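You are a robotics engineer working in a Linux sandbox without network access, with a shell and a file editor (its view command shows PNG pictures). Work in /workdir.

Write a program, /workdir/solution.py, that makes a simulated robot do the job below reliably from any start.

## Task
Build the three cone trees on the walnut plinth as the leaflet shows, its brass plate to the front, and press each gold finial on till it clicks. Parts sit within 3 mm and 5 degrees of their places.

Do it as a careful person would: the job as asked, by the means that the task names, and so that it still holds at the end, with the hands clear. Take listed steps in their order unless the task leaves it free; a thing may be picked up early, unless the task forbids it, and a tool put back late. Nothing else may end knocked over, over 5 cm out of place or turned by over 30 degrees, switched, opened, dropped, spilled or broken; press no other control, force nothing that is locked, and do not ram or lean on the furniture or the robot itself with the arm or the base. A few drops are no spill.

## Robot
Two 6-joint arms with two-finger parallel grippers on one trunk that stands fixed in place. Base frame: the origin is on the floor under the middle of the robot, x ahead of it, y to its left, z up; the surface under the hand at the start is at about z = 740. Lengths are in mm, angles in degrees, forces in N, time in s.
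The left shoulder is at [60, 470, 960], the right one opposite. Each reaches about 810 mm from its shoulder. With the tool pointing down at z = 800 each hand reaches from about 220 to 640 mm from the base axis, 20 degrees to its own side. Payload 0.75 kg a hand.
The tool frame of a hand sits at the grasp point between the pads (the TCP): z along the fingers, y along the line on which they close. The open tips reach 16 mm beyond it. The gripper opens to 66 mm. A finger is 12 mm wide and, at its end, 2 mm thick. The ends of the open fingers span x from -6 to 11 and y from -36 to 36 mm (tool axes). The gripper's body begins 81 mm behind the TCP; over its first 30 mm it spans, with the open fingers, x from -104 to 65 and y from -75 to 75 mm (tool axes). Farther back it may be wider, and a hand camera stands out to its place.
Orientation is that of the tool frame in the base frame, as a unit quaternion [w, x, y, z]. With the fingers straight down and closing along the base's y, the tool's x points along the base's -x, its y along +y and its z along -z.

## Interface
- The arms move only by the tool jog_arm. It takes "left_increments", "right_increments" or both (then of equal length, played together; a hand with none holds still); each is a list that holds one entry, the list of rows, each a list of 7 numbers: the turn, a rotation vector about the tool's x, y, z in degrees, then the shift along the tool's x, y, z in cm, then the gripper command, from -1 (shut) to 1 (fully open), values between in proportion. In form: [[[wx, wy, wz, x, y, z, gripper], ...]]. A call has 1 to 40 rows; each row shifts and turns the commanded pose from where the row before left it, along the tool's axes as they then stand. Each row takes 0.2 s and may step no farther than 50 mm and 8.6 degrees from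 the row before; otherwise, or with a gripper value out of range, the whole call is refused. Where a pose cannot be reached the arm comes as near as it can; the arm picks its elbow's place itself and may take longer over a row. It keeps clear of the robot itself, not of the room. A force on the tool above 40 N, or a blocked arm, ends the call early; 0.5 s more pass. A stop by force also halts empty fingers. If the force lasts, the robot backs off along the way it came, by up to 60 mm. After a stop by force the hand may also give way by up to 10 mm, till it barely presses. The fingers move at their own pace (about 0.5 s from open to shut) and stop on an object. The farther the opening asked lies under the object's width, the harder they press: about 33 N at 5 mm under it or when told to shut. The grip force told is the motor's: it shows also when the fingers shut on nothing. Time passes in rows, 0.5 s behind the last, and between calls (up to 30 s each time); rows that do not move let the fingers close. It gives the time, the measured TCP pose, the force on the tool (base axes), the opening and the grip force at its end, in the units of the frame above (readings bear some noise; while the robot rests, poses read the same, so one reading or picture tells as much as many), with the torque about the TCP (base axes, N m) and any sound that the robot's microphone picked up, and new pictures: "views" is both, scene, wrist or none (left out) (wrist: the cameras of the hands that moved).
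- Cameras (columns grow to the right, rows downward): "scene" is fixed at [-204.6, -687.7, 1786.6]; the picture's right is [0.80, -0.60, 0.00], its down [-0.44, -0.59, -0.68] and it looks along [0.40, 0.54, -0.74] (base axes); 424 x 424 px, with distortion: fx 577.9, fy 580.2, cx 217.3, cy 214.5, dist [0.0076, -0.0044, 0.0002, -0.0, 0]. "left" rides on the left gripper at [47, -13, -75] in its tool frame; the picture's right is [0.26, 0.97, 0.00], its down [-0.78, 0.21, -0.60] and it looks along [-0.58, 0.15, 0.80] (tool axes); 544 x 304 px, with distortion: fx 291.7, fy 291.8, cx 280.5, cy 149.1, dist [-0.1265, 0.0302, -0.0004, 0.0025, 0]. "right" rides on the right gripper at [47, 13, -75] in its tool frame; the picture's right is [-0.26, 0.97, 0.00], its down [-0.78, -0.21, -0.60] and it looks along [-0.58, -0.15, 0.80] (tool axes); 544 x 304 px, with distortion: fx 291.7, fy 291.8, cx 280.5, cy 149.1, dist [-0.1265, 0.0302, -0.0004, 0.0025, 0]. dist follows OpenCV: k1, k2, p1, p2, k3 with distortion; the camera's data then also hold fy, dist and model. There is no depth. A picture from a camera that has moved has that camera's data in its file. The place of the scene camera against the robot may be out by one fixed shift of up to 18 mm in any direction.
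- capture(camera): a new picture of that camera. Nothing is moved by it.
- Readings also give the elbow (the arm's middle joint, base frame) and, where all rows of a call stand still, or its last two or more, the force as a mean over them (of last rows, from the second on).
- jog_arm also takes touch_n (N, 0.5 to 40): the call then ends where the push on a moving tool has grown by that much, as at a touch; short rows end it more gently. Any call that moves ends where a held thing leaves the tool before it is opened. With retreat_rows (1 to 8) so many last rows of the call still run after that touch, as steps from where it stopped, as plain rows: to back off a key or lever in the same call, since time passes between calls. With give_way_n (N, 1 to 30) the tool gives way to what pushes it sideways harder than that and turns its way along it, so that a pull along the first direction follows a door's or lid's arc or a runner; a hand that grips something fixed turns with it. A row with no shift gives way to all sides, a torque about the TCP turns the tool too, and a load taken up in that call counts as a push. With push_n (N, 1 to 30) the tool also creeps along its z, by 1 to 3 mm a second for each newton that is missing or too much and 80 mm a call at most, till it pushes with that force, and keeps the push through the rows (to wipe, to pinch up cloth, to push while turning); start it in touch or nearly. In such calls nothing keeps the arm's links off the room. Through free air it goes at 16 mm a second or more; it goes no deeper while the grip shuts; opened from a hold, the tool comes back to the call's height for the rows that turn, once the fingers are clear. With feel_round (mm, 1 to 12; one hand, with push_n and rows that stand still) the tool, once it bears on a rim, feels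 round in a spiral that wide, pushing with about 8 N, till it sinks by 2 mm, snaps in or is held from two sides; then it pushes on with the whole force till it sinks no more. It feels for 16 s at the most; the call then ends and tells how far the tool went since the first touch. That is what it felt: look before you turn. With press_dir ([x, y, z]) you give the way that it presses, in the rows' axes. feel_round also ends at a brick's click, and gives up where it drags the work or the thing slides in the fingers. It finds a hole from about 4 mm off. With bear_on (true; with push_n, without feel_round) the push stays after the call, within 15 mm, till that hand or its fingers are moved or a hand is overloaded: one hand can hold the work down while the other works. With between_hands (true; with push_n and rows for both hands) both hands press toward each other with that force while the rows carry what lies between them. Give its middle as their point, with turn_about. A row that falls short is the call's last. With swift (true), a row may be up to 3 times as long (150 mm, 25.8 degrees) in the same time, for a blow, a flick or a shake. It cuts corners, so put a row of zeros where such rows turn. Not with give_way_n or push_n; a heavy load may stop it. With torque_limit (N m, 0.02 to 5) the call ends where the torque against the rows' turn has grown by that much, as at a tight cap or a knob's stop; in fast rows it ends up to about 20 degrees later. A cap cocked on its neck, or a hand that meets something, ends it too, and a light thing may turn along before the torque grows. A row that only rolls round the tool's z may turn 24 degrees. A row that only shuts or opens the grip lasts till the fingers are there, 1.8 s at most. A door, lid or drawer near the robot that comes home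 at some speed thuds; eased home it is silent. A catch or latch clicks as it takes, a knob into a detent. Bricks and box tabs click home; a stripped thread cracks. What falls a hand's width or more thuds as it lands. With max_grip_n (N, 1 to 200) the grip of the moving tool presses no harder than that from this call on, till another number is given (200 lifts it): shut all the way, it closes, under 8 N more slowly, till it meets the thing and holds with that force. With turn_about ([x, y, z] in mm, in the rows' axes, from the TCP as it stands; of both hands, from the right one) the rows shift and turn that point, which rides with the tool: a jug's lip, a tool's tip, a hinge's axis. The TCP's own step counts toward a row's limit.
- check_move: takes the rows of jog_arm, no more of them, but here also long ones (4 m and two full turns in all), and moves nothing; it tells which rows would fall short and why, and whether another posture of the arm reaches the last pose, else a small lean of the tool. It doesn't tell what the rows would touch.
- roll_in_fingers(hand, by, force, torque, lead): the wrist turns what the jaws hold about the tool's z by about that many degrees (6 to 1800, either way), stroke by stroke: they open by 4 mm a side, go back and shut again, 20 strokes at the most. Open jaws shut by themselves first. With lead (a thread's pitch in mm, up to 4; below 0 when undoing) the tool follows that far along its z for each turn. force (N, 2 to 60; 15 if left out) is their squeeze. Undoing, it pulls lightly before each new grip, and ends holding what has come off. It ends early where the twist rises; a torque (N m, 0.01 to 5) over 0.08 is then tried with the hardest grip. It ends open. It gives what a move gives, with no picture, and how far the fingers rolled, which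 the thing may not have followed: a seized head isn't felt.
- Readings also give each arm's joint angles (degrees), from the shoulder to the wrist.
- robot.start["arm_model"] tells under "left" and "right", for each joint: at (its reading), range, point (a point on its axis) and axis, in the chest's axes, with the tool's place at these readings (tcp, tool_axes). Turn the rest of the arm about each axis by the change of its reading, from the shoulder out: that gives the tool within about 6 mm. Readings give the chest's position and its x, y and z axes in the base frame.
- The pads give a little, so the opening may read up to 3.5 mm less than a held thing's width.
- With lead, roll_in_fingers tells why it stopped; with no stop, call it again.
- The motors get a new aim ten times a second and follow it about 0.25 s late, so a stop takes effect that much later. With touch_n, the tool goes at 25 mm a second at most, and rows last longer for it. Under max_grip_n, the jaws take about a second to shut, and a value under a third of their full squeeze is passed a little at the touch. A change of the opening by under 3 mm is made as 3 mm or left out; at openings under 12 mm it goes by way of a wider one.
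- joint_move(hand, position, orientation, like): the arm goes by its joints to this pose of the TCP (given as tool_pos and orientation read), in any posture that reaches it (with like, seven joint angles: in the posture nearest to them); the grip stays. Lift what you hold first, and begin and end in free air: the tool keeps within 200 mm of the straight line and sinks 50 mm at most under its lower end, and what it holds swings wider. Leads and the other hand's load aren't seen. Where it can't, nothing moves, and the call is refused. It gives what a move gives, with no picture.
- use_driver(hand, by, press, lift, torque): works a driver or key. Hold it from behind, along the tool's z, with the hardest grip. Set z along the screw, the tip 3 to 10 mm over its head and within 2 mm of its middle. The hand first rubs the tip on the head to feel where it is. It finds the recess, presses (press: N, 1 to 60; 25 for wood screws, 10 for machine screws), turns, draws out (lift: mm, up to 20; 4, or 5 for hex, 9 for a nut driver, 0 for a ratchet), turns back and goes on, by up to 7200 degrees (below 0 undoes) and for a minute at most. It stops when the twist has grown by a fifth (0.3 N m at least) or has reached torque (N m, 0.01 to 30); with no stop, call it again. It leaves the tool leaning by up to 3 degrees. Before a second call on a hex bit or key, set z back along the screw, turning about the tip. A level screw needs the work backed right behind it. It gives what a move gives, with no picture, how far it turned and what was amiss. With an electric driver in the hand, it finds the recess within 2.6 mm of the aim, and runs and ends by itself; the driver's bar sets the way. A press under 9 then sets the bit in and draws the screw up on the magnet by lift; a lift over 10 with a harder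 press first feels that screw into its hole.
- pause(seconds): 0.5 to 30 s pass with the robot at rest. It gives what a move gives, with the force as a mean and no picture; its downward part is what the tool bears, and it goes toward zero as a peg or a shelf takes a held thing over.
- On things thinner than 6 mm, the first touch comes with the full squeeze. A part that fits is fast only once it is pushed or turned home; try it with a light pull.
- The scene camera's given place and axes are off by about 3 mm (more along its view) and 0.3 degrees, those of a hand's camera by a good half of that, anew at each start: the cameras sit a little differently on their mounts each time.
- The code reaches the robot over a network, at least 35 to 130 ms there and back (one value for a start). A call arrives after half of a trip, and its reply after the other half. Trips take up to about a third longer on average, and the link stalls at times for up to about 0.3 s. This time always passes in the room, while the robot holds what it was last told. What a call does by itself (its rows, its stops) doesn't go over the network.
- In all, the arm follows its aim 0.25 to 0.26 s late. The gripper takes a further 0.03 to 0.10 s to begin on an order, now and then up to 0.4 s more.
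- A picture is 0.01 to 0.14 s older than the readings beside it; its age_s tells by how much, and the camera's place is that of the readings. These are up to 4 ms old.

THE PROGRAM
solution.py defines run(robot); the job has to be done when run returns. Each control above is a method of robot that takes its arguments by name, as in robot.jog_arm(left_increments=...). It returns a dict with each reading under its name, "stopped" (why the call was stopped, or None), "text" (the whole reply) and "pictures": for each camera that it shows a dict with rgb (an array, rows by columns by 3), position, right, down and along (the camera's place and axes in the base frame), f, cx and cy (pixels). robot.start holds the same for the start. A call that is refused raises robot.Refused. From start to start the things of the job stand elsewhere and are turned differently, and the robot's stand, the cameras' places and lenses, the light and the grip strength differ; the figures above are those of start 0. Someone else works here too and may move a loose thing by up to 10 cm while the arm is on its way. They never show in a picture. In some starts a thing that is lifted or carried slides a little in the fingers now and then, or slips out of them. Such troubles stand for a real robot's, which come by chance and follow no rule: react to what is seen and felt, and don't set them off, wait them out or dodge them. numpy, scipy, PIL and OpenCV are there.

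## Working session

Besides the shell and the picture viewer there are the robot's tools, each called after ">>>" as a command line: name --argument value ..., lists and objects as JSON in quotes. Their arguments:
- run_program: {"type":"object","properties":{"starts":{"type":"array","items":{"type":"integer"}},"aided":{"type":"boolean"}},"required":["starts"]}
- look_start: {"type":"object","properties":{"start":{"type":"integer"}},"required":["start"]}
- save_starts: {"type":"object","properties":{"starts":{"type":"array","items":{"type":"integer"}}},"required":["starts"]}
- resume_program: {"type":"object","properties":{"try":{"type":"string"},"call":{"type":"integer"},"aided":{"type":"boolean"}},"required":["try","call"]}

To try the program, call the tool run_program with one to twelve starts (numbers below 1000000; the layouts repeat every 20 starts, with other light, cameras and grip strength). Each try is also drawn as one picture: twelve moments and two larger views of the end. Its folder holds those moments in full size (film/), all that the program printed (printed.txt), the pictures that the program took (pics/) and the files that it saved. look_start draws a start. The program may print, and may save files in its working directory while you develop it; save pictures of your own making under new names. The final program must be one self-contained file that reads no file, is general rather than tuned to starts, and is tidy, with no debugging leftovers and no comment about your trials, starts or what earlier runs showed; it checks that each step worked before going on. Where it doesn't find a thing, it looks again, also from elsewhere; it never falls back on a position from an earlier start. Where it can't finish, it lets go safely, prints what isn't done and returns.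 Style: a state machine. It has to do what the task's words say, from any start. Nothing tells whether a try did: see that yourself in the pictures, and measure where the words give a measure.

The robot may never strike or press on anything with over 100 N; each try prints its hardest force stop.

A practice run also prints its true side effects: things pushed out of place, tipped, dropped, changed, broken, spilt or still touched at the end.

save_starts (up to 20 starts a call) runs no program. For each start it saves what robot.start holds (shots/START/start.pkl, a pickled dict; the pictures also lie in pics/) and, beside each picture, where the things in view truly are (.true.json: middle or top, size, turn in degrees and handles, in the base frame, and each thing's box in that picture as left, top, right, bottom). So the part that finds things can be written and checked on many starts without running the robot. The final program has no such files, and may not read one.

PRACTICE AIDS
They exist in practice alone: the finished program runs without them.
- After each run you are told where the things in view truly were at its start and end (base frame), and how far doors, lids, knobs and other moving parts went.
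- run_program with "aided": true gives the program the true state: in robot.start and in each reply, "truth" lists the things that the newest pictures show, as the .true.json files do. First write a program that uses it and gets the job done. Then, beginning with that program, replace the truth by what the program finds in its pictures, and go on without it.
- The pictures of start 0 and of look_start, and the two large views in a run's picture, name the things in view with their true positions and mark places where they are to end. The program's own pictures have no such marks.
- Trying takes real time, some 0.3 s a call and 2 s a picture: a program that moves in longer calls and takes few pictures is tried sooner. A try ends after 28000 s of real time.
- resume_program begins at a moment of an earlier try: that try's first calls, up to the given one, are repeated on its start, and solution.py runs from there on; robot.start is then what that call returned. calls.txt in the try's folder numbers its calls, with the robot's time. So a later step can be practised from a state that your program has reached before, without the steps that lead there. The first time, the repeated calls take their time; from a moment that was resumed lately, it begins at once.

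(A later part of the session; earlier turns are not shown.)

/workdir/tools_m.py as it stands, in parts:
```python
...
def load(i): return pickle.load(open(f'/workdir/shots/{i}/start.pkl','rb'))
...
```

View /workdir/tmp/a.png

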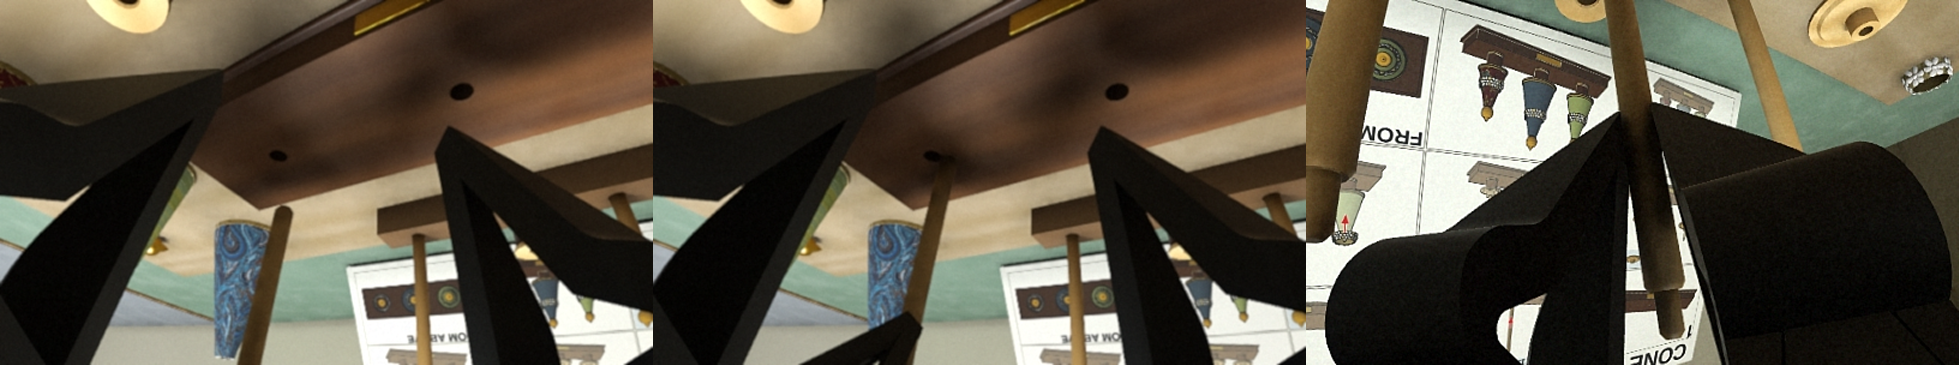

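```bash
cd /workdir && wc -l src/*.py dev/*.py && cat src/10_geometry.py src/20_arm.py
```

```text
   81 src/10_geometry.py
   81 src/20_arm.py
   66 src/30_view.py
   59 src/35_shape.py
   69 src/40_fit.py
   99 src/50_hand.py
   53 dev/an1.py
   47 dev/an2.py
   45 dev/an3.py
    6 dev/an4.py
   16 dev/an5.py
   65 dev/base.py
   34 dev/e1.py
   22 dev/e2.py
   60 dev/e3.py
   30 dev/e4.py
   16 dev/e5.py
   49 dev/geo.py
   17 dev/x4.py
  915 total
import numpy as np
import cv2
from scipy.spatial import ConvexHull
from scipy.spatial.transform import Rotation

UP = np.array([0.0, 0.0, 1.0])


# ----------------------------------------------------------------------------- geometry

def turn(vector):
    """Rotation matrix of a rotation vector in degrees."""
    return Rotation.from_rotvec(np.radians(vector)).as_matrix()


def turn_of(matrix):
    """Rotation vector, in degrees, of a rotation matrix."""
    return np.degrees(Rotation.from_matrix(matrix).as_rotvec())


def about(axis, degrees):
    """Rotation matrices about a coordinate axis (0, 1 or 2)."""
    a = np.radians(np.asarray(degrees, float))
    i, j = (axis + 1) % 3, (axis + 2) % 3
    m = np.zeros(a.shape + (3, 3))
    m[..., axis, axis] = 1
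    m[..., i, i] = m[..., j, j] = np.cos(a)
    m[..., j, i] = np.sin(a)
    m[..., i, j] = -np.sin(a)
    return m


def unit(v):
    return v / (np.linalg.norm(v, axis=-1, keepdims=True) + 1e-12)


def angle_between(a, b):
    return float(np.degrees(np.arccos(np.clip(unit(a) @ unit(b), -1, 1))))


def frame_of(axis):
    """A rotation whose z is the given axis."""
    x = np.cross([0.0, 1.0, 0.0], axis) if abs(axis[1]) < 0.9 else np.cross(axis, UP)
    x = unit(x)
    return np.column_stack([x, np.cross(axis, x), axis])


def heading(degrees):
    a = np.radians(degrees)
    return np.stack([np.cos(a), np.sin(a), np.zeros_like(a)], -1)


def attitude(azimuth, lean):
    """Tool pointing down, then leant by `lean` so that the fingers point toward `azimuth`."""
    return about(2, azimuth) @ about(1, 180.0 - np.asarray(lean, float))


class Solid:
    """A convex body, given by its corners."""

    def __init__(self, corners):
        hull = ConvexHull(np.asarray(corners, float))
        self.corners = hull.points[hull.vertices]
        self.planes = np.unique(np.round(hull.equations, 5), axis=0)

    def distance(self, points):
        """Signed distance of points, never overestimated."""
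        return (points @ self.planes[:, :3].T + self.planes[:, 3]).max(-1)

    def blocks(self, eye, points, grow=0.0):
        """Which of the sight lines from eye to the points pass through the body."""
        start = self.planes[:, :3] @ eye + self.planes[:, 3] - grow
        rate = (points - eye) @ self.planes[:, :3].T
        t = -start / np.where(np.abs(rate) < 1e-9, 1e-9, rate)
        enter = np.where(rate < 0, t, 0.0).max(-1)
        leave = np.where(rate >= 0, t, 1.0).min(-1)
        return np.maximum(enter, 0.0) < np.minimum(leave, 1.0)


def box(xs, ys, zs):
    return np.array([[x, y, z] for x in xs for y in ys for z in zs], float)


# ----------------------------------------------------------------------------- the arms

UPPER_ARM = np.array([59.55, 0.0, 300.0])
FOREARM = 300.0
WRIST_TO_TCP = 199.7
JOINT_LOW = np.array([-150.0, -95.0, 14.0, -115.0, 16.0, -168.0])
JOINT_HIGH = np.array([150.0, 66.0, 160.0, 115.0, 118.0, 168.0])
# What a calibration holds: joint offsets, shift and tilt of the shoulder, turn and shift of
# the camera on its mount, and the sag of the wrist under the gripper's weight.
CAL_START = np.array([0.0] * 17 + [0.3])
CAL_SPREAD = np.array([1, .5, .5, 3, 2, 3, 5, 5, 8, .3, .3, .15, .15, .15, 1.3, 1.3, 1.3, .15])


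class Kinematics:
    """One arm: where its motors say the tool is, and where it truly is once calibrated."""

    def __init__(self, side):
        self.side = side
        self.shoulder = np.array([60.0, -470.0 * side, 960.0])
        self.cal = CAL_START.copy()

    def chain(self, q):
        """Elbow, wrist, forearm frame and tool rotation for joint angles."""
        s = self.side
        upper = about(2, s * q[..., 0]) @ about(1, q[..., 1])
        elbow = self.shoulder + upper @ UPPER_ARM
        fore = upper @ about(1, q[..., 2]) @ about(2, s * q[..., 3])
        tool = fore @ about(1, q[..., 4]) @ about(2, s * q[..., 5])
        return elbow, elbow + FOREARM * fore[..., 2], fore, tool

    def read_pose(self, q):
        _, wrist, _, tool = self.chain(q)
        return tool, wrist + WRIST_TO_TCP * tool[..., 2]

    def read_joints(self, rot, pos):
        """Inverse of read_pose; NaN where the pose is out of reach."""
        w = pos - WRIST_TO_TCP * rot[..., 2] - self.shoulder
        d, a, b = np.linalg.norm(w, axis=-1), np.linalg.norm(UPPER_ARM), FOREARM
        azimuth = np.degrees(np.arctan2(w[..., 1], w[..., 0]))
        slope = np.degrees(np.arctan2(np.hypot(w[..., 0], w[..., 1]), w[..., 2]))
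        with np.errstate(invalid="ignore"):
            upper = slope - np.degrees(np.arccos((a * a + d * d - b * b) / (2 * a * d)))
            fore = slope + np.degrees(np.arccos((b * b + d * d - a * a) / (2 * b * d)))
        upper = upper - np.degrees(np.arctan2(UPPER_ARM[0], UPPER_ARM[2]))
        m = np.swapaxes(about(2, azimuth) @ about(1, fore), -1, -2) @ rot
        roll = np.degrees(np.arctan2(m[..., 1, 2], m[..., 0, 2]))
        pitch = np.degrees(np.arccos(np.clip(m[..., 2, 2], -1, 1)))
        spin = np.degrees(np.arctan2(m[..., 2, 1], -m[..., 2, 0]))
        s = self.side
        return np.stack([s * azimuth, upper, fore - upper, s * roll, pitch, s * spin], -1)

    def joint_errors(self, q, cal):
        _, _, fore, tool = self.chain(q)
        moment = np.cross(tool @ np.array([-0.16, 0.0, 0.72]), -UP)
        axes = np.stack([self.side * fore[..., 2], fore[..., 1], self.side * tool[..., 2]], -2)
        sag = cal[17] * (axes @ moment[..., None])[..., 0]
        return cal[:6] + np.concatenate([np.zeros_like(sag), sag], -1)

    def pose(self, q, cal=None):
        """True rotation and position of the tool."""
        cal = self.cal if cal is None else cal
        rot, pos = self.read_pose(q + self.joint_errors(q, cal))
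        tilt = about(0, cal[9]) @ about(1, cal[10])
        return tilt @ rot, (pos - self.shoulder) @ tilt.T + self.shoulder + cal[6:9]

    def joints(self, rot, pos):
        """Inverse of pose; NaN where the pose is out of reach or near a joint's limit."""
        tilt = about(0, self.cal[9]) @ about(1, self.cal[10])
        pos = (pos - self.shoulder - self.cal[6:9]) @ tilt + self.shoulder
        q = self.read_joints(tilt.T @ rot, pos)
        q = q - self.joint_errors(q - self.cal[:6], self.cal)
        allowed = ((q > JOINT_LOW) & (q < JOINT_HIGH)).all(-1)
        return np.where(allowed[..., None], q, np.nan)

    def camera(self, q, mount, cal=None):
        """True rotation and position of the camera whose given mount is (rotation, position)."""
        cal = self.cal if cal is None else cal
        rot, pos = self.pose(q, cal)
        return rot @ mount[0] @ turn(cal[11:14]), pos + rot @ (mount[1] + cal[14:17])
```

```bash
cd /workdir && cat src/30_view.py src/35_shape.py src/40_fit.py src/50_hand.py && cat dev/x4.py dev/mk.sh dev/e4.py
```

```text
# ----------------------------------------------------------------------------- pictures

def sample(image, uv):
    """Bilinear look-up of an image at pixel positions of any shape."""
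    flat = uv.reshape(-1, 2).astype(np.float32)
    count = len(flat)
    padded = np.zeros((count // 1024 + 1, 1024, 2), np.float32)
    padded.reshape(-1, 2)[:count] = flat
    out = cv2.remap(image, padded, None, cv2.INTER_LINEAR, borderMode=cv2.BORDER_REPLICATE)
    return out.reshape((-1,) + image.shape[2:])[:count].reshape(uv.shape[:-1] + image.shape[2:])


class View:
    """A picture with the place of its camera and of the grippers that may hide things in it."""

    def __init__(self, picture):
        self.rgb = np.ascontiguousarray(picture["rgb"])
        self.size = np.array(self.rgb.shape[1::-1], float)
        self.focal = np.array([picture["f"], picture.get("fy", picture["f"])], float)
        self.centre = np.array([picture["cx"], picture["cy"]], float)
        self.dist = np.array(picture.get("dist", np.zeros(5)), float)
        axes = np.column_stack([picture["right"], picture["down"], picture["along"]])
        self.rot = Rotation.from_matrix(axes).as_matrix()
        self.eye = np.array(picture["position"], float)
        self.screens = []
        self.smooth = cv2.GaussianBlur(self.rgb.astype(np.float32), (0, 0), 0.7)
        self.level = cv2.GaussianBlur(self.smooth.mean(2), (0, 0), 2.5) + 25.0

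    def pixels(self, local):
        """Pixels of points given in the camera's axes; far outside for points it cannot see."""
        z = np.maximum(local[..., 2], 1e-3)
        x, y = np.clip(local[..., 0] / z, -1.6, 1.6), np.clip(local[..., 1] / z, -1.6, 1.6)
        k1, k2, p1, p2, k3 = self.dist
        r = x * x + y * y
        gain = 1 + r * (k1 + r * (k2 + r * k3))
        u = x * gain + 2 * p1 * x * y + p2 * (r + 2 * x * x)
        v = y * gain + 2 * p2 * x * y + p1 * (r + 2 * y * y)
        uv = np.stack([u, v], -1) * self.focal + self.centre
        return np.where(local[..., 2:] > 5, uv, -1e4)

    def project(self, points):
        return self.pixels((points - self.eye) @ self.rot)

    def rays(self, uv):
        matrix = np.array([[self.focal[0], 0, self.centre[0]], [0, self.focal[1], self.centre[1]], [0, 0, 1]])
        xy = cv2.undistortPoints(np.asarray(uv, float).reshape(-1, 1, 2), matrix, self.dist)[:, 0]
        return unit(np.column_stack([xy, np.ones(len(xy))])) @ self.rot.T

    def on_level(self, uv, height):
        """Where the pixels' rays meet a level plane."""
        rays = self.rays(uv)
        return self.eye + rays * ((height - self.eye[2]) / np.minimum(rays[:, 2], -1e-3))[:, None]

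    def inside(self, uv, border=3.0):
        return ((uv >= border) & (uv <= self.size - 1 - border)).all(-1)

    def sees(self, points, border=3.0):
        """Which points lie in the picture with no gripper before them."""
        seen = self.inside(self.project(points), border)
        for rot, pos, solids in self.screens:
            eye, local = (self.eye - pos) @ rot, (points - pos) @ rot
            for solid in solids:
                seen &= ~solid.blocks(eye, local, 0.8)
        return seen


# ----------------------------------------------------------------------------- turned shapes

class Shape:
    """A part turned about its z axis. The profile (radius, height) runs anticlockwise."""

    GRID = 0.25

    def __init__(self, profile, smooth=()):
        self.profile = np.array(profile, float)
        self.smooth = set(smooth)
        self.radius, self.height = self.profile.max(0)
        step = np.roll(self.profile, -1, 0) - self.profile
        self.normals = unit(np.column_stack([step[:, 1], -step[:, 0]]))
        cells = np.ceil(np.array([self.radius, self.height]) / self.GRID).astype(int) + 5
        mask = np.zeros(cells[::-1], np.uint8)
        cv2.fillPoly(mask, [np.round(self.profile / self.GRID + [0, 2]).astype(np.int32)], 1)
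        self.filled = cv2.erode(mask, np.ones((3, 3), np.uint8)) > 0

    def unhidden(self, points, eye):
        """Which points of its surface the shape itself leaves in sight."""
        steps = np.arange(0.7, min(2.5 * self.radius + 15, 90), 0.9)
        walk = points[:, None] + unit(eye - points)[:, None] * steps[:, None]
        rows, cols = self.filled.shape
        r = np.minimum(np.hypot(walk[..., 0], walk[..., 1]) / self.GRID + 0.5, cols - 1).astype(int)
        z = np.clip(walk[..., 2] / self.GRID + 2.5, 0, rows - 1).astype(int)
        return ~self.filled[z, r].any(1)

    def edges(self, eye, spacing):
        """Points, tangents and curve numbers of the rims and outlines seen from the eye."""
        reach, bearing = np.hypot(eye[0], eye[1]) + 1e-9, np.degrees(np.arctan2(eye[1], eye[0]))
        points, tangents, curves = [], [], []
        count = len(self.profile)
        for i, (r, z) in enumerate(self.profile):
            r2, z2 = self.profile[(i + 1) % count]
            if r > 0:
                n = int(np.clip(2 * np.pi * r / spacing, 16, 64))
                around = heading(bearing + (np.arange(n) + 0.5) * 360 / n)
                if i in self.smooth:
                    facing = self.normals[[i - 1, i]] @ [around @ eye - r, np.full(n, eye[2] - z)]
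                    around = around[facing[0] * facing[1] < 0]
                points.append(r * around + z * UP)
                tangents.append(np.cross(UP, around))
                curves.append(np.full(len(around), i))
            nr, nz = self.normals[i]
            cosine = (r - nz * (eye[2] - z) / nr) / reach if nr > 0.05 else 2.0
            if abs(cosine) < 1:
                n = int(np.clip(np.hypot(r2 - r, z2 - z) / spacing, 1, 40))
                t = ((np.arange(n) + 0.5) / n)[:, None]
                for k, sign in enumerate((1, -1)):
                    out = heading(bearing + sign * np.degrees(np.arccos(cosine)))
                    a, b = r * out + z * UP, r2 * out + z2 * UP
                    points.append(a + t * (b - a))
                    tangents.append(np.tile(unit(b - a), (n, 1)))
                    curves.append(np.full(n, (k + 1) * count + i))
        points, tangents, curves = map(np.concatenate, (points, tangents, curves))
        keep = self.unhidden(points, eye)
        return points[keep], tangents[keep], curves[keep]


# ----------------------------------------------------------------------------- fitting edges

class Pose:
    """Where a turned part is: the middle of its foot, and its axis."""

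    def __init__(self, foot, axis=UP):
        self.foot = np.array(foot, float)
        self.axis = unit(np.array(axis, float))

    def at(self, height):
        return self.foot + height * self.axis

    def moved(self, rot, pos):
        return Pose(rot @ self.foot + pos, rot @ self.axis)

    def within(self, rot, pos):
        return Pose((self.foot - pos) @ rot, self.axis @ rot)

    def stepped(self, step, pivot):
        """Shifted by step[:3] and turned by step[3:] (degrees) about the point at that height."""
        axis = turn(step[3:]) @ self.axis
        return Pose(self.at(pivot) + step[:3] - pivot * axis, axis)


class Trace:
    """The picture's edges across the curves of a model."""

    def __init__(self, view, points, tangents, pivot, window):
        uv = view.project(points)
        along = unit(view.project(points + 0.05 * tangents) - uv)
        across = along[:, ::-1] * [1, -1]
        shift = np.stack([((view.project(points + 0.05 * e) - uv) * across).sum(1) for e in np.eye(3)], 1) / 0.05
        self.jacobian = np.hstack([shift, np.radians(np.cross(points - pivot, shift))])
        self.offsets = np.arange(-np.ceil(window), np.ceil(window) + 0.1, 0.5)
        reach = np.arange(-np.ceil(window) - 1, np.ceil(window) + 1.1, 0.5)
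        line = uv[:, None] + reach[:, None] * across[:, None]
        before, on, after = (sample(view.smooth, line + k * along[:, None]) for k in (-1.0, 0.0, 1.0))
        mean = (before + on + after) / 3
        slope = np.linalg.norm(mean[:, 2:] - mean[:, :-2], axis=-1)
        aslant = np.linalg.norm(after - before, axis=-1)[:, 1:-1] / 2
        contrast = np.maximum(slope - 1.3 * aslant, 0)[:, 1:-1] / sample(view.level, line[:, 2:-2])
        self.strength = contrast ** 2 / (contrast ** 2 + 0.07 ** 2)
        low, mid, high = slope[:, :-2], slope[:, 1:-1], slope[:, 2:]
        self.peaks = np.where((mid >= low) & (mid > high), self.strength, 0.0)
        self.peak_at = self.offsets + np.clip(0.25 * (high - low) / np.maximum(2 * mid - low - high, 1e-6), -0.3, 0.3)

    def scores(self, steps):
        """Summed edge strength for each trial step of the model."""
        index = np.rint((steps @ self.jacobian.T - self.offsets[0]) * 2).astype(int)
        padded = np.pad(self.strength, ((0, 0), (1, 1)))
        return padded[np.arange(len(padded)), np.clip(index + 1, 0, padded.shape[1] - 1)].sum(1)

    def pulls(self, step, sigma):
        """For each point the likeliest edge's offset, and its weight."""
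        likely = self.peaks * np.exp(-0.5 * ((self.peak_at - (self.jacobian @ step)[:, None]) / sigma) ** 2)
        rows, best = np.arange(len(likely)), likely.argmax(1)
        return self.peak_at[rows, best], likely[rows, best]


def visible_edges(view, shape, pose, spacing_px=2.5):
    """The shape's edge points and tangents in the room that the view should show."""
    frame = frame_of(pose.axis)
    distance = np.linalg.norm(pose.at(shape.height / 2) - view.eye)
    points, tangents, curves = shape.edges((view.eye - pose.foot) @ frame, spacing_px * distance / view.focal[0])
    points, tangents = points @ frame.T + pose.foot, tangents @ frame.T
    keep = view.sees(points)
    return points[keep], tangents[keep], curves[keep]


# ----------------------------------------------------------------------------- moving a hand

FRICTION = np.array([0.17, 0.95, 0.32, 0.2, 0.2, 0.22])
FULL_OPENING = 66.0


class Hand:
    """Moves one arm. Each command leads the joints by the angle that their friction takes up."""

    def __init__(self, robot, name):
        self.robot, self.name = robot, name
        self.kin = Kinematics(1 if name == "right" else -1)
        self.grip = 1.0
        self.lead = np.zeros(6)
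        self.reply = robot.start
        self.read(robot.start)

    def read(self, reply):
        self.reply = reply
        w, x, y, z = reply[self.name + "_orientation"]
        self.told = Rotation.from_quat([x, y, z, w]).as_matrix(), np.array(reply[self.name + "_tool_pos"], float)
        self.q = self.kin.read_joints(*self.told)
        if np.isnan(self.q).any():
            self.q = np.delete(np.array(reply[self.name + "_joint angles"], float), 2)
        self.opening = float(reply[self.name + "_opening"])
        self.force = np.array(reply.get(self.name + "_mean force", reply[self.name + "_force"]), float)

    def pose(self):
        return self.kin.pose(self.q)

    def send(self, aims, rest=0, pressing=False, **options):
        """Commands a row for each set of joint angles; says whether all rows ran."""
        start = self.q + self.lead
        aims = np.vstack([start, np.reshape(aims, (-1, 6))])
        rot, pos = self.kin.read_pose(aims)
        rows = [[*turn_of(rot[i].T @ rot[i + 1]), *((pos[i + 1] - pos[i]) @ rot[i] / 10), self.grip]
                for i in range(len(aims) - 1)] + [[0, 0, 0, 0, 0, 0, self.grip]] * rest
        whole = True
        for i in range(0, len(rows), 40):
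            part = [[float(v) for v in row] for row in rows[i:i + 40]]
            self.read(self.robot.jog_arm(**{self.name + "_increments": [part]}, views="none", **options))
            if self.reply["stopped"] or "out of reach" in self.reply["text"]:
                whole = False
                break
        if not whole or "push_n" in options:
            self.lead = np.zeros(6)
        elif pressing:
            self.lead = aims[-1] - self.q
        else:
            self.lead = np.clip(aims[-1] - self.q, -FRICTION, FRICTION)
        return whole

    def aims_for(self, track):
        """The commands under which the joints follow a track of joint angles."""
        aims, last, lead = [], self.q, self.lead
        for q in track:
            lead = np.where(np.abs(q - last) > 0.02, np.sign(q - last) * FRICTION, lead)
            last = np.where(np.abs(q - last) > 0.02, q, last)
            aims.append(last + lead)
        return aims

    def line(self, rot, pos, step):
        """Joint angles along the straight way to a true pose, or None if it leaves the reach."""
        rot0, pos0 = self.pose()
        swing = turn_of(rot @ rot0.T)
        count = int(max(np.linalg.norm(pos - pos0) / step, np.linalg.norm(swing) / 4)) + 1
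        t = np.arange(1, count + 1)[:, None] / count
        track = self.kin.joints(turn(t * swing) @ rot0, pos0 + t * (pos - pos0))
        return None if np.isnan(track).any() else track

    def slide(self, rot, pos, step=12.0, **options):
        track = self.line(rot, pos, step)
        return track is not None and self.send(self.aims_for(track), **options)

    def settle(self, rot, pos, within=0.7, tries=5):
        """Corrects till the tool is at the pose; returns what distance is left."""
        for _ in range(tries):
            if np.linalg.norm(self.pose()[1] - pos) < within:
                break
            self.slide(rot, pos, step=4.0)
        return np.linalg.norm(self.pose()[1] - pos)

    def travel(self, corners, pace=1.0):
        """Runs along straight lines in joint space."""
        track, last = [], self.q
        for q in corners:
            rot, pos = self.kin.read_pose(last + np.linspace(0, 1, 21)[:, None] * (q - last))
            shift = np.linalg.norm(np.diff(pos, axis=0), axis=1).max() * 20
            swing = np.linalg.norm(turn_of(np.swapaxes(rot[:-1], 1, 2) @ rot[1:]), axis=1).max() * 20
            count = int(max(shift / 32, swing / 6) / pace) + 1
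            track += [last + (q - last) * k / count for k in range(1, count + 1)]
            last = q
        return self.send(self.aims_for(track))

    def set_opening(self, width, **options):
        self.grip = float(np.clip(2 * width / FULL_OPENING - 1, -1, 1))
        return self.send([], rest=2, **options)
import pickle
np.set_printoptions(precision=2, suppress=True, linewidth=160)
LOGF=open('log.txt','w')
def log(*a): print(*a,file=LOGF,flush=True)
def hands(robot):
    H={h:Hand(robot,h) for h in ('left','right')}
    for h in H: H[h].kin.cal=np.array(CAL[h])
    return H
def go(h,az,lean,pos,settle=False):
    R=attitude(az,lean); pos=np.array(pos,float); q=h.kin.joints(R,pos)
    assert not np.isnan(q).any(),(az,lean,pos)
    h.travel([q])
    if settle: h.settle(R,pos)
def extra(h): return [l for l in h.reply['text'].split('\n') if not l.startswith(('left_','right_','chest','t:')) and 'joints allow' not in l]
def st(h,tag,pos=None): log(tag,'t',h.reply['t'],h.pose()[1]-(0 if pos is None else pos),'F',h.force,'o',h.opening,h.reply[h.name+'_grasp_force'],h.reply['stopped'] or '',extra(h) or '')
def tr(robot,name,cam='scene'):
    r=robot.capture(camera=cam); log('   truth',[(t['name'],t['centre'],t['tilt']) for t in r['truth'] if name in t['name']])
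#!/bin/bash
# exploration build: library + stored calibration + experiment
cd /workdir; cat src/10_geometry.py src/20_arm.py src/50_hand.py > solution.py
python3 -c "
import pickle; print('CAL=',{h:[round(float(x),3) for x in c] for h,(c,m) in pickle.load(open('tmp/cal0.pkl','rb')).items()})" >> solution.py
cat dev/x4.py $1 >> solution.py
def run(robot):
    H=hands(robot); r=H['right']; l=H['left']; rng=np.random.default_rng(0)
    go(l,0,0,[300,400,1050]); go(r,45,35,[400,-100,960])
    R=attitude(45,35)
    for k in range(8):
        p=np.array([400,-100,960])+rng.uniform(-20,20,3); e=[]
        r.slide(R,p); e.append(r.pose()[1]-p)
        for i in range(4): r.slide(R,p); e.append(r.pose()[1]-p)
        log('settle',*e)
    for k in range(3):
        p=r.pose()[1]; e=[]
        for i in range(1,7): r.slide(R,p-[0,0,4*i],step=2); e.append(r.pose()[1]-(p-[0,0,4*i]))
        log('down',*e); r.slide(R,p)
    # short rod
    zg=746+100; P=np.array([490,-10,zg])-R@[3,0,10]
    r.set_opening(35); go(r,45,35,P+[0,0,90]); r.slide(R,P); r.settle(R,P); st(r,'at rod',P)
    r.set_opening(0); st(r,'shut',P); tr(robot,'short rod')
    r.slide(R,P+[0,0,45],step=5); st(r,'lift',P); tr(robot,'short rod','right')
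    Q=np.array([355,-115,774+100])-R@[3,0,10]
    go(r,45,35,Q+[0,0,25]); 
    go(l,-45,20,[300,-40,850]); robot.capture(camera='left')
    for dx,dy in ((0,0),(1,0),(-1,0),(0,1),(0,-1),(2,0),(-2,0),(0,2),(0,-2)):
        T=Q+[dx,dy,0]; r.slide(R,T+[0,0,8]); r.settle(R,T+[0,0,4],.4); st(r,f'over {dx} {dy}',Q)
        r.slide(R,T-[0,0,8],step=2,pressing=True,rest=2); st(r,'   down',Q)
        if dx==-2 or dy==2:
            r.send([],rest=3,push_n=8,feel_round=3,press_dir=[float(v) for v in R.T@-UP]); st(r,'   feel',Q); tr(robot,'short rod','left')
        r.slide(R,r.pose()[1]*[1,1,0]+[0,0,Q[2]+10],step=4)
    r.settle(R,Q+[0,0,4],.4); r.slide(R,Q-[0,0,3],step=2,pressing=True)
    r.send([],rest=3,push_n=10,feel_round=3,press_dir=[float(v) for v in R.T@-UP]); st(r,'   feel',Q); tr(robot,'short rod','left')
    r.set_opening(35); st(r,'open',Q); r.slide(R,r.pose()[1]+[-20,-20,70]); tr(robot,'short rod','left')
```

View /workdir/start0/pics/000_scene.png

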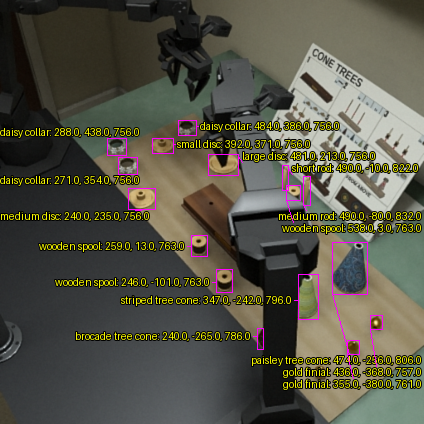

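```bash
cd /workdir && ls runs runs/* | head -80; cat dev/geo.py; cat tools_m.py; python3 -c "
import json
t=json.load(open('shots/0/pics/000_scene.true.json')) if __import__('os').path.exists('shots/0/pics/000_scene.true.json') else None
print(t)"
```

```text
runs:
002_start1
003_start0
004_start0
004_start13
004_start6
005_start0
006_start0
007_start0

runs/002_start1:
pics

runs/003_start0:
calls.txt
film
film.png
log.pkl
pics
printed.txt
solution.py

runs/004_start0:
calls.txt
film
film.png
log.pkl
pics
printed.txt
solution.py

runs/004_start13:
calls.txt
film
film.png
log.pkl
pics
printed.txt
solution.py

runs/004_start6:
calls.txt
film
film.png
log.pkl
pics
printed.txt
solution.py

runs/005_start0:
calls.txt
film
film.png
log.pkl
pics
printed.txt
solution.py

runs/006_start0:
calls.txt
film
film.png
log.txt
pics
printed.txt
solution.py

runs/007_start0:
calls.txt
film
film.png
log.txt
out.pkl
pics
printed.txt
solution.py
import pickle,glob,sys
sys.path.insert(0,'/workdir'); sys.path.insert(0,'/workdir/dev')
for f in ('10_geometry','20_arm','30_view','35_shape'): exec(open(f'/workdir/src/{f}.py').read())
from scipy.optimize import least_squares
from tools_m import sheet
np.set_printoptions(precision=2,suppress=True,linewidth=160)
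def qR(q): return Rotation.from_quat([q[1],q[2],q[3],q[0]]).as_matrix()
SIDE={'left':-1,'right':1}
def calib(st):
    obs=pickle.load(open(f'/workdir/tmp/obs{st}.pkl','rb')); out={}
    for h in SIDE:
        K=Kinematics(SIDE[h]); O=[b for b in obs if b['h']==h]
        mr=Rotation.from_matrix([b['Rt'].T@b['R'] for b in O]).mean().as_matrix(); mp=np.mean([b['Rt'].T@(b['C']-b['pt']) for b in O],0)
        Q=[];P=[];U=[]
        for b in O:
            Rt=b['R']@mr.T; q=K.read_joints(Rt,b['C']-Rt@mp)
            for o in b['o']: Q.append(q);P.append(o[0]);U.append(o[1])
        Q,P,U=map(np.array,(Q,P,U)); V=View(dict(O[0]['p'],rgb=np.zeros((304,544,3),'u1')))
        def f(c):
            R,C=K.camera(Q,(mr,mp),c); return np.r_[(V.pixels(np.einsum('ni,nij->nj',P-C,R))-U).ravel()/.25,(c-CAL_START)/CAL_SPREAD]
        s=least_squares(f,CAL_START,loss='soft_l1'); K.cal=s.x; K.mount=(mr,mp); out[h]=K
    return out
def mkview(K,p):
    V=View(p); Rt=V.rot@K.mount[0].T; V.q=K.read_joints(Rt,V.eye-Rt@K.mount[1]); V.rot,V.eye=K.camera(V.q,K.mount); return V
def crop(V,P,half,pts,out=460,gain=True,cols=None):
    c=V.project(np.array(P,float)); s=V.focal[0]/((np.array(P)-V.eye)@V.rot)[2]; w=half*s; z=out/(2*w)
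    M=np.array([[z,0,out/2-z*c[0]],[0,z,out/2-z*c[1]]]); im=cv2.warpAffine(V.rgb,M,(out,out),flags=cv2.INTER_CUBIC)
    if gain: im=np.clip((im/max(np.percentile(im,97),1))**.8*235,0,255).astype('u1')
    for k,p in enumerate(V.project(pts) if len(pts) else []):
        u=M@[*p,1]
        if abs(u).max()<5000: cv2.circle(im,(int(u[0]*8),int(u[1]*8)),9,(0,255,255) if cols is None else cols[k],-1,cv2.LINE_AA,3)
    return im
def draw(V,S,pos,axis=UP,P=None,half=None,sp=2):
    F=frame_of(np.array(axis,float)); pos=np.array(pos,float); e,_,_=S.edges((V.eye-pos)@F,sp)
    return crop(V,pos+F[:,2]*S.height/2 if P is None else P,half or max(S.radius,S.height/2)*1.25,pos+e@F.T)
def loadviews():
    out=[]
    for st,run,h,rot,eye,rgb,truth,p in pickle.load(open('/workdir/tmp/views.pkl','rb')):
        V=View(dict(p,rgb=rgb,right=rot[:,0],down=rot[:,1],along=rot[:,2],position=eye)); V.st,V.run,V.h,V.truth=st,run,h,truth; out.append(V)
    return out
def ortho(views,z,xr,yr,res=1.):
    xs=np.arange(xr[1],xr[0],-res); ys=np.arange(yr[1],yr[0],-res); P=np.stack([*np.meshgrid(xs,ys,indexing='ij'),np.full((len(xs),len(ys)),z)],-1); st=[]
    for V in views:
        uv=V.project(P); im=sample(V.rgb,uv).astype('f4'); im[~V.inside(uv)|(im.max(-1)<30)]=np.nan; st.append(im)
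    import warnings; warnings.simplefilter('ignore')
    im=np.nan_to_num(np.nanmedian(st,0)).astype('u1').copy()
    for x in range(int(xr[0])//50*50,int(xr[1]),50): r=int((xr[1]-x)/res); cv2.line(im,(0,r),(12,r),(255,255,0)); cv2.putText(im,str(x),(14,r+4),0,.4,(255,255,0))
    for y in range(int(yr[0])//50*50,int(yr[1]),50): c=int((yr[1]-y)/res); cv2.line(im,(c,0),(c,12),(255,255,0)); cv2.putText(im,str(y),(c-12,24),0,.4,(255,255,0))
    return im
import pickle, json, numpy as np, cv2
def load(i): return pickle.load(open(f'/workdir/shots/{i}/start.pkl','rb'))
def truth(i): return json.load(open(f'/workdir/shots/{i}/pics/000_scene.true.json'))['things']
def sheet(ims, cols, path, scale=1.0):
    ims=[cv2.resize(i,None,fx=scale,fy=scale,interpolation=cv2.INTER_CUBIC) for i in ims]
    h=max(i.shape[0] for i in ims); w=max(i.shape[1] for i in ims)
    rows=(len(ims)+cols-1)//cols
    o=np.zeros((rows*h,cols*w,3),np.uint8)
    for k,i in enumerate(ims):
        o[k//cols*h:k//cols*h+i.shape[0],k%cols*w:k%cols*w+i.shape[1]]=i
    cv2.imwrite(path,o[:,:,::-1])
{'time_s': 0.0, 'things': [{'name': 'medium rod', 'centre': [490.0, -80.0, 832.0], 'size': [10.0, 10.0, 172.0], 'yaw': -90.0, 'tilt': 0, 'foot_top_z': [746.0, 917.0], 'box': [303, 176, 310, 205]}, {'name': 'wooden spool', 'centre': [259.0, 13.0, 763.0], 'size': [34.0, 34.0, 34.0], 'yaw': -100.0, 'tilt': 0, 'foot_top_z': [746.0, 780.0], 'box': [191, 235, 207, 256]}, {'name': 'medium disc', 'centre': [240.0, 235.0, 756.0], 'size': [69.0, 69.0, 20.0], 'yaw': -90.0, 'tilt': 0, 'foot_top_z': [746.0, 766.0], 'box': [128, 188, 155, 209]}, {'name': 'striped tree cone', 'centre': [347.0, -242.0, 796.0], 'size': [65.0, 65.0, 100.0], 'yaw': -167.0, 'tilt': 0, 'foot_top_z': [746.0, 846.0], 'box': [298, 274, 318, 319]}, {'name': 'daisy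 collar', 'centre': [484.0, 386.0, 756.0], 'size': [53.0, 53.0, 20.0], 'yaw': -136.0, 'tilt': 0, 'foot_top_z': [746.0, 766.0], 'box': [178, 120, 196, 135]}, {'name': 'wooden spool', 'centre': [538.0, 3.0, 763.0], 'size': [34.0, 34.0, 34.0], 'yaw': 129.0, 'tilt': 0, 'foot_top_z': [746.0, 780.0], 'box': [286, 185, 300, 200]}, {'name': 'large disc', 'centre': [481.0, 213.0, 756.0], 'size': [79.0, 79.0, 20.0], 'yaw': -5.0, 'tilt': 0, 'foot_top_z': [746.0, 766.0], 'box': [208, 154, 238, 175]}, {'name': 'paisley tree cone', 'centre': [474.0, -256.0, 806.0], 'size': [75.0, 75.0, 120.0], 'yaw': -156.0, 'tilt': 0, 'foot_top_z': [746.0, 866.0], 'box': [332, 242, 367, 294]}, {'name': 'daisy collar', 'centre': [271.0, 354.0, 756.0], 'size': [53.0, 53.0, 20.0], 'yaw': -15.0, 'tilt': 0, 'foot_top_z': [746.0, 766.0], 'box': [118, 157, 137, 174]}, {'name': 'short rod', 'centre': [490.0, -10.0, 822.0], 'size': [10.0, 10.0, 152.0], 'yaw': -90.0, 'tilt': 0, 'foot_top_z': [746.0, 897.0], 'box': [282, 165, 288, 190]}, {'name': 'wooden spool', 'centre': [246.0, -101.0, 763.0], 'size': [34.0, 34.0, 34.0], 'yaw': 162.0, 'tilt': 0, 'foot_top_z': [746.0, 780.0], 'box': [216, 269, 232, 292]}, {'name': 'small disc', 'centre': [392.0, 371.0, 756.0], 'size': [59.0, 59.0, 20.0], 'yaw': 144.0, 'tilt': 0, 'foot_top_z': [746.0, 766.0], 'box': [152, 138, 173, 153]}, {'name': 'brocade tree cone', 'centre': [240.0, -265.0, 786.0], 'size': [55.0, 55.0, 80.0], 'yaw': 50.0, 'tilt': 0, 'foot_top_z': [746.0, 826.0], 'box': [257, 328, 263, 349]}, {'name': 'daisy collar', 'centre': [288.0, 438.0, 756.0], 'size': [53.0, 53.0, 20.0], 'yaw': -47.0, 'tilt': 0, 'foot_top_z': [746.0, 766.0], 'box': [107, 138, 126, 155]}, {'name': 'gold finial', 'centre': [436.0, -368.0, 757.0], 'size': [23.0, 22.0, 30.0], 'yaw': 123.0,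 'tilt': 90, 'foot_top_z': [746.0, 768.0], 'box': [370, 315, 382, 329]}, {'name': 'gold finial', 'centre': [355.0, -380.0, 761.0], 'size': [23.0, 22.0, 30.0], 'yaw': -90.0, 'tilt': 0, 'foot_top_z': [746.0, 776.0], 'box': [347, 340, 359, 354]}]}
```

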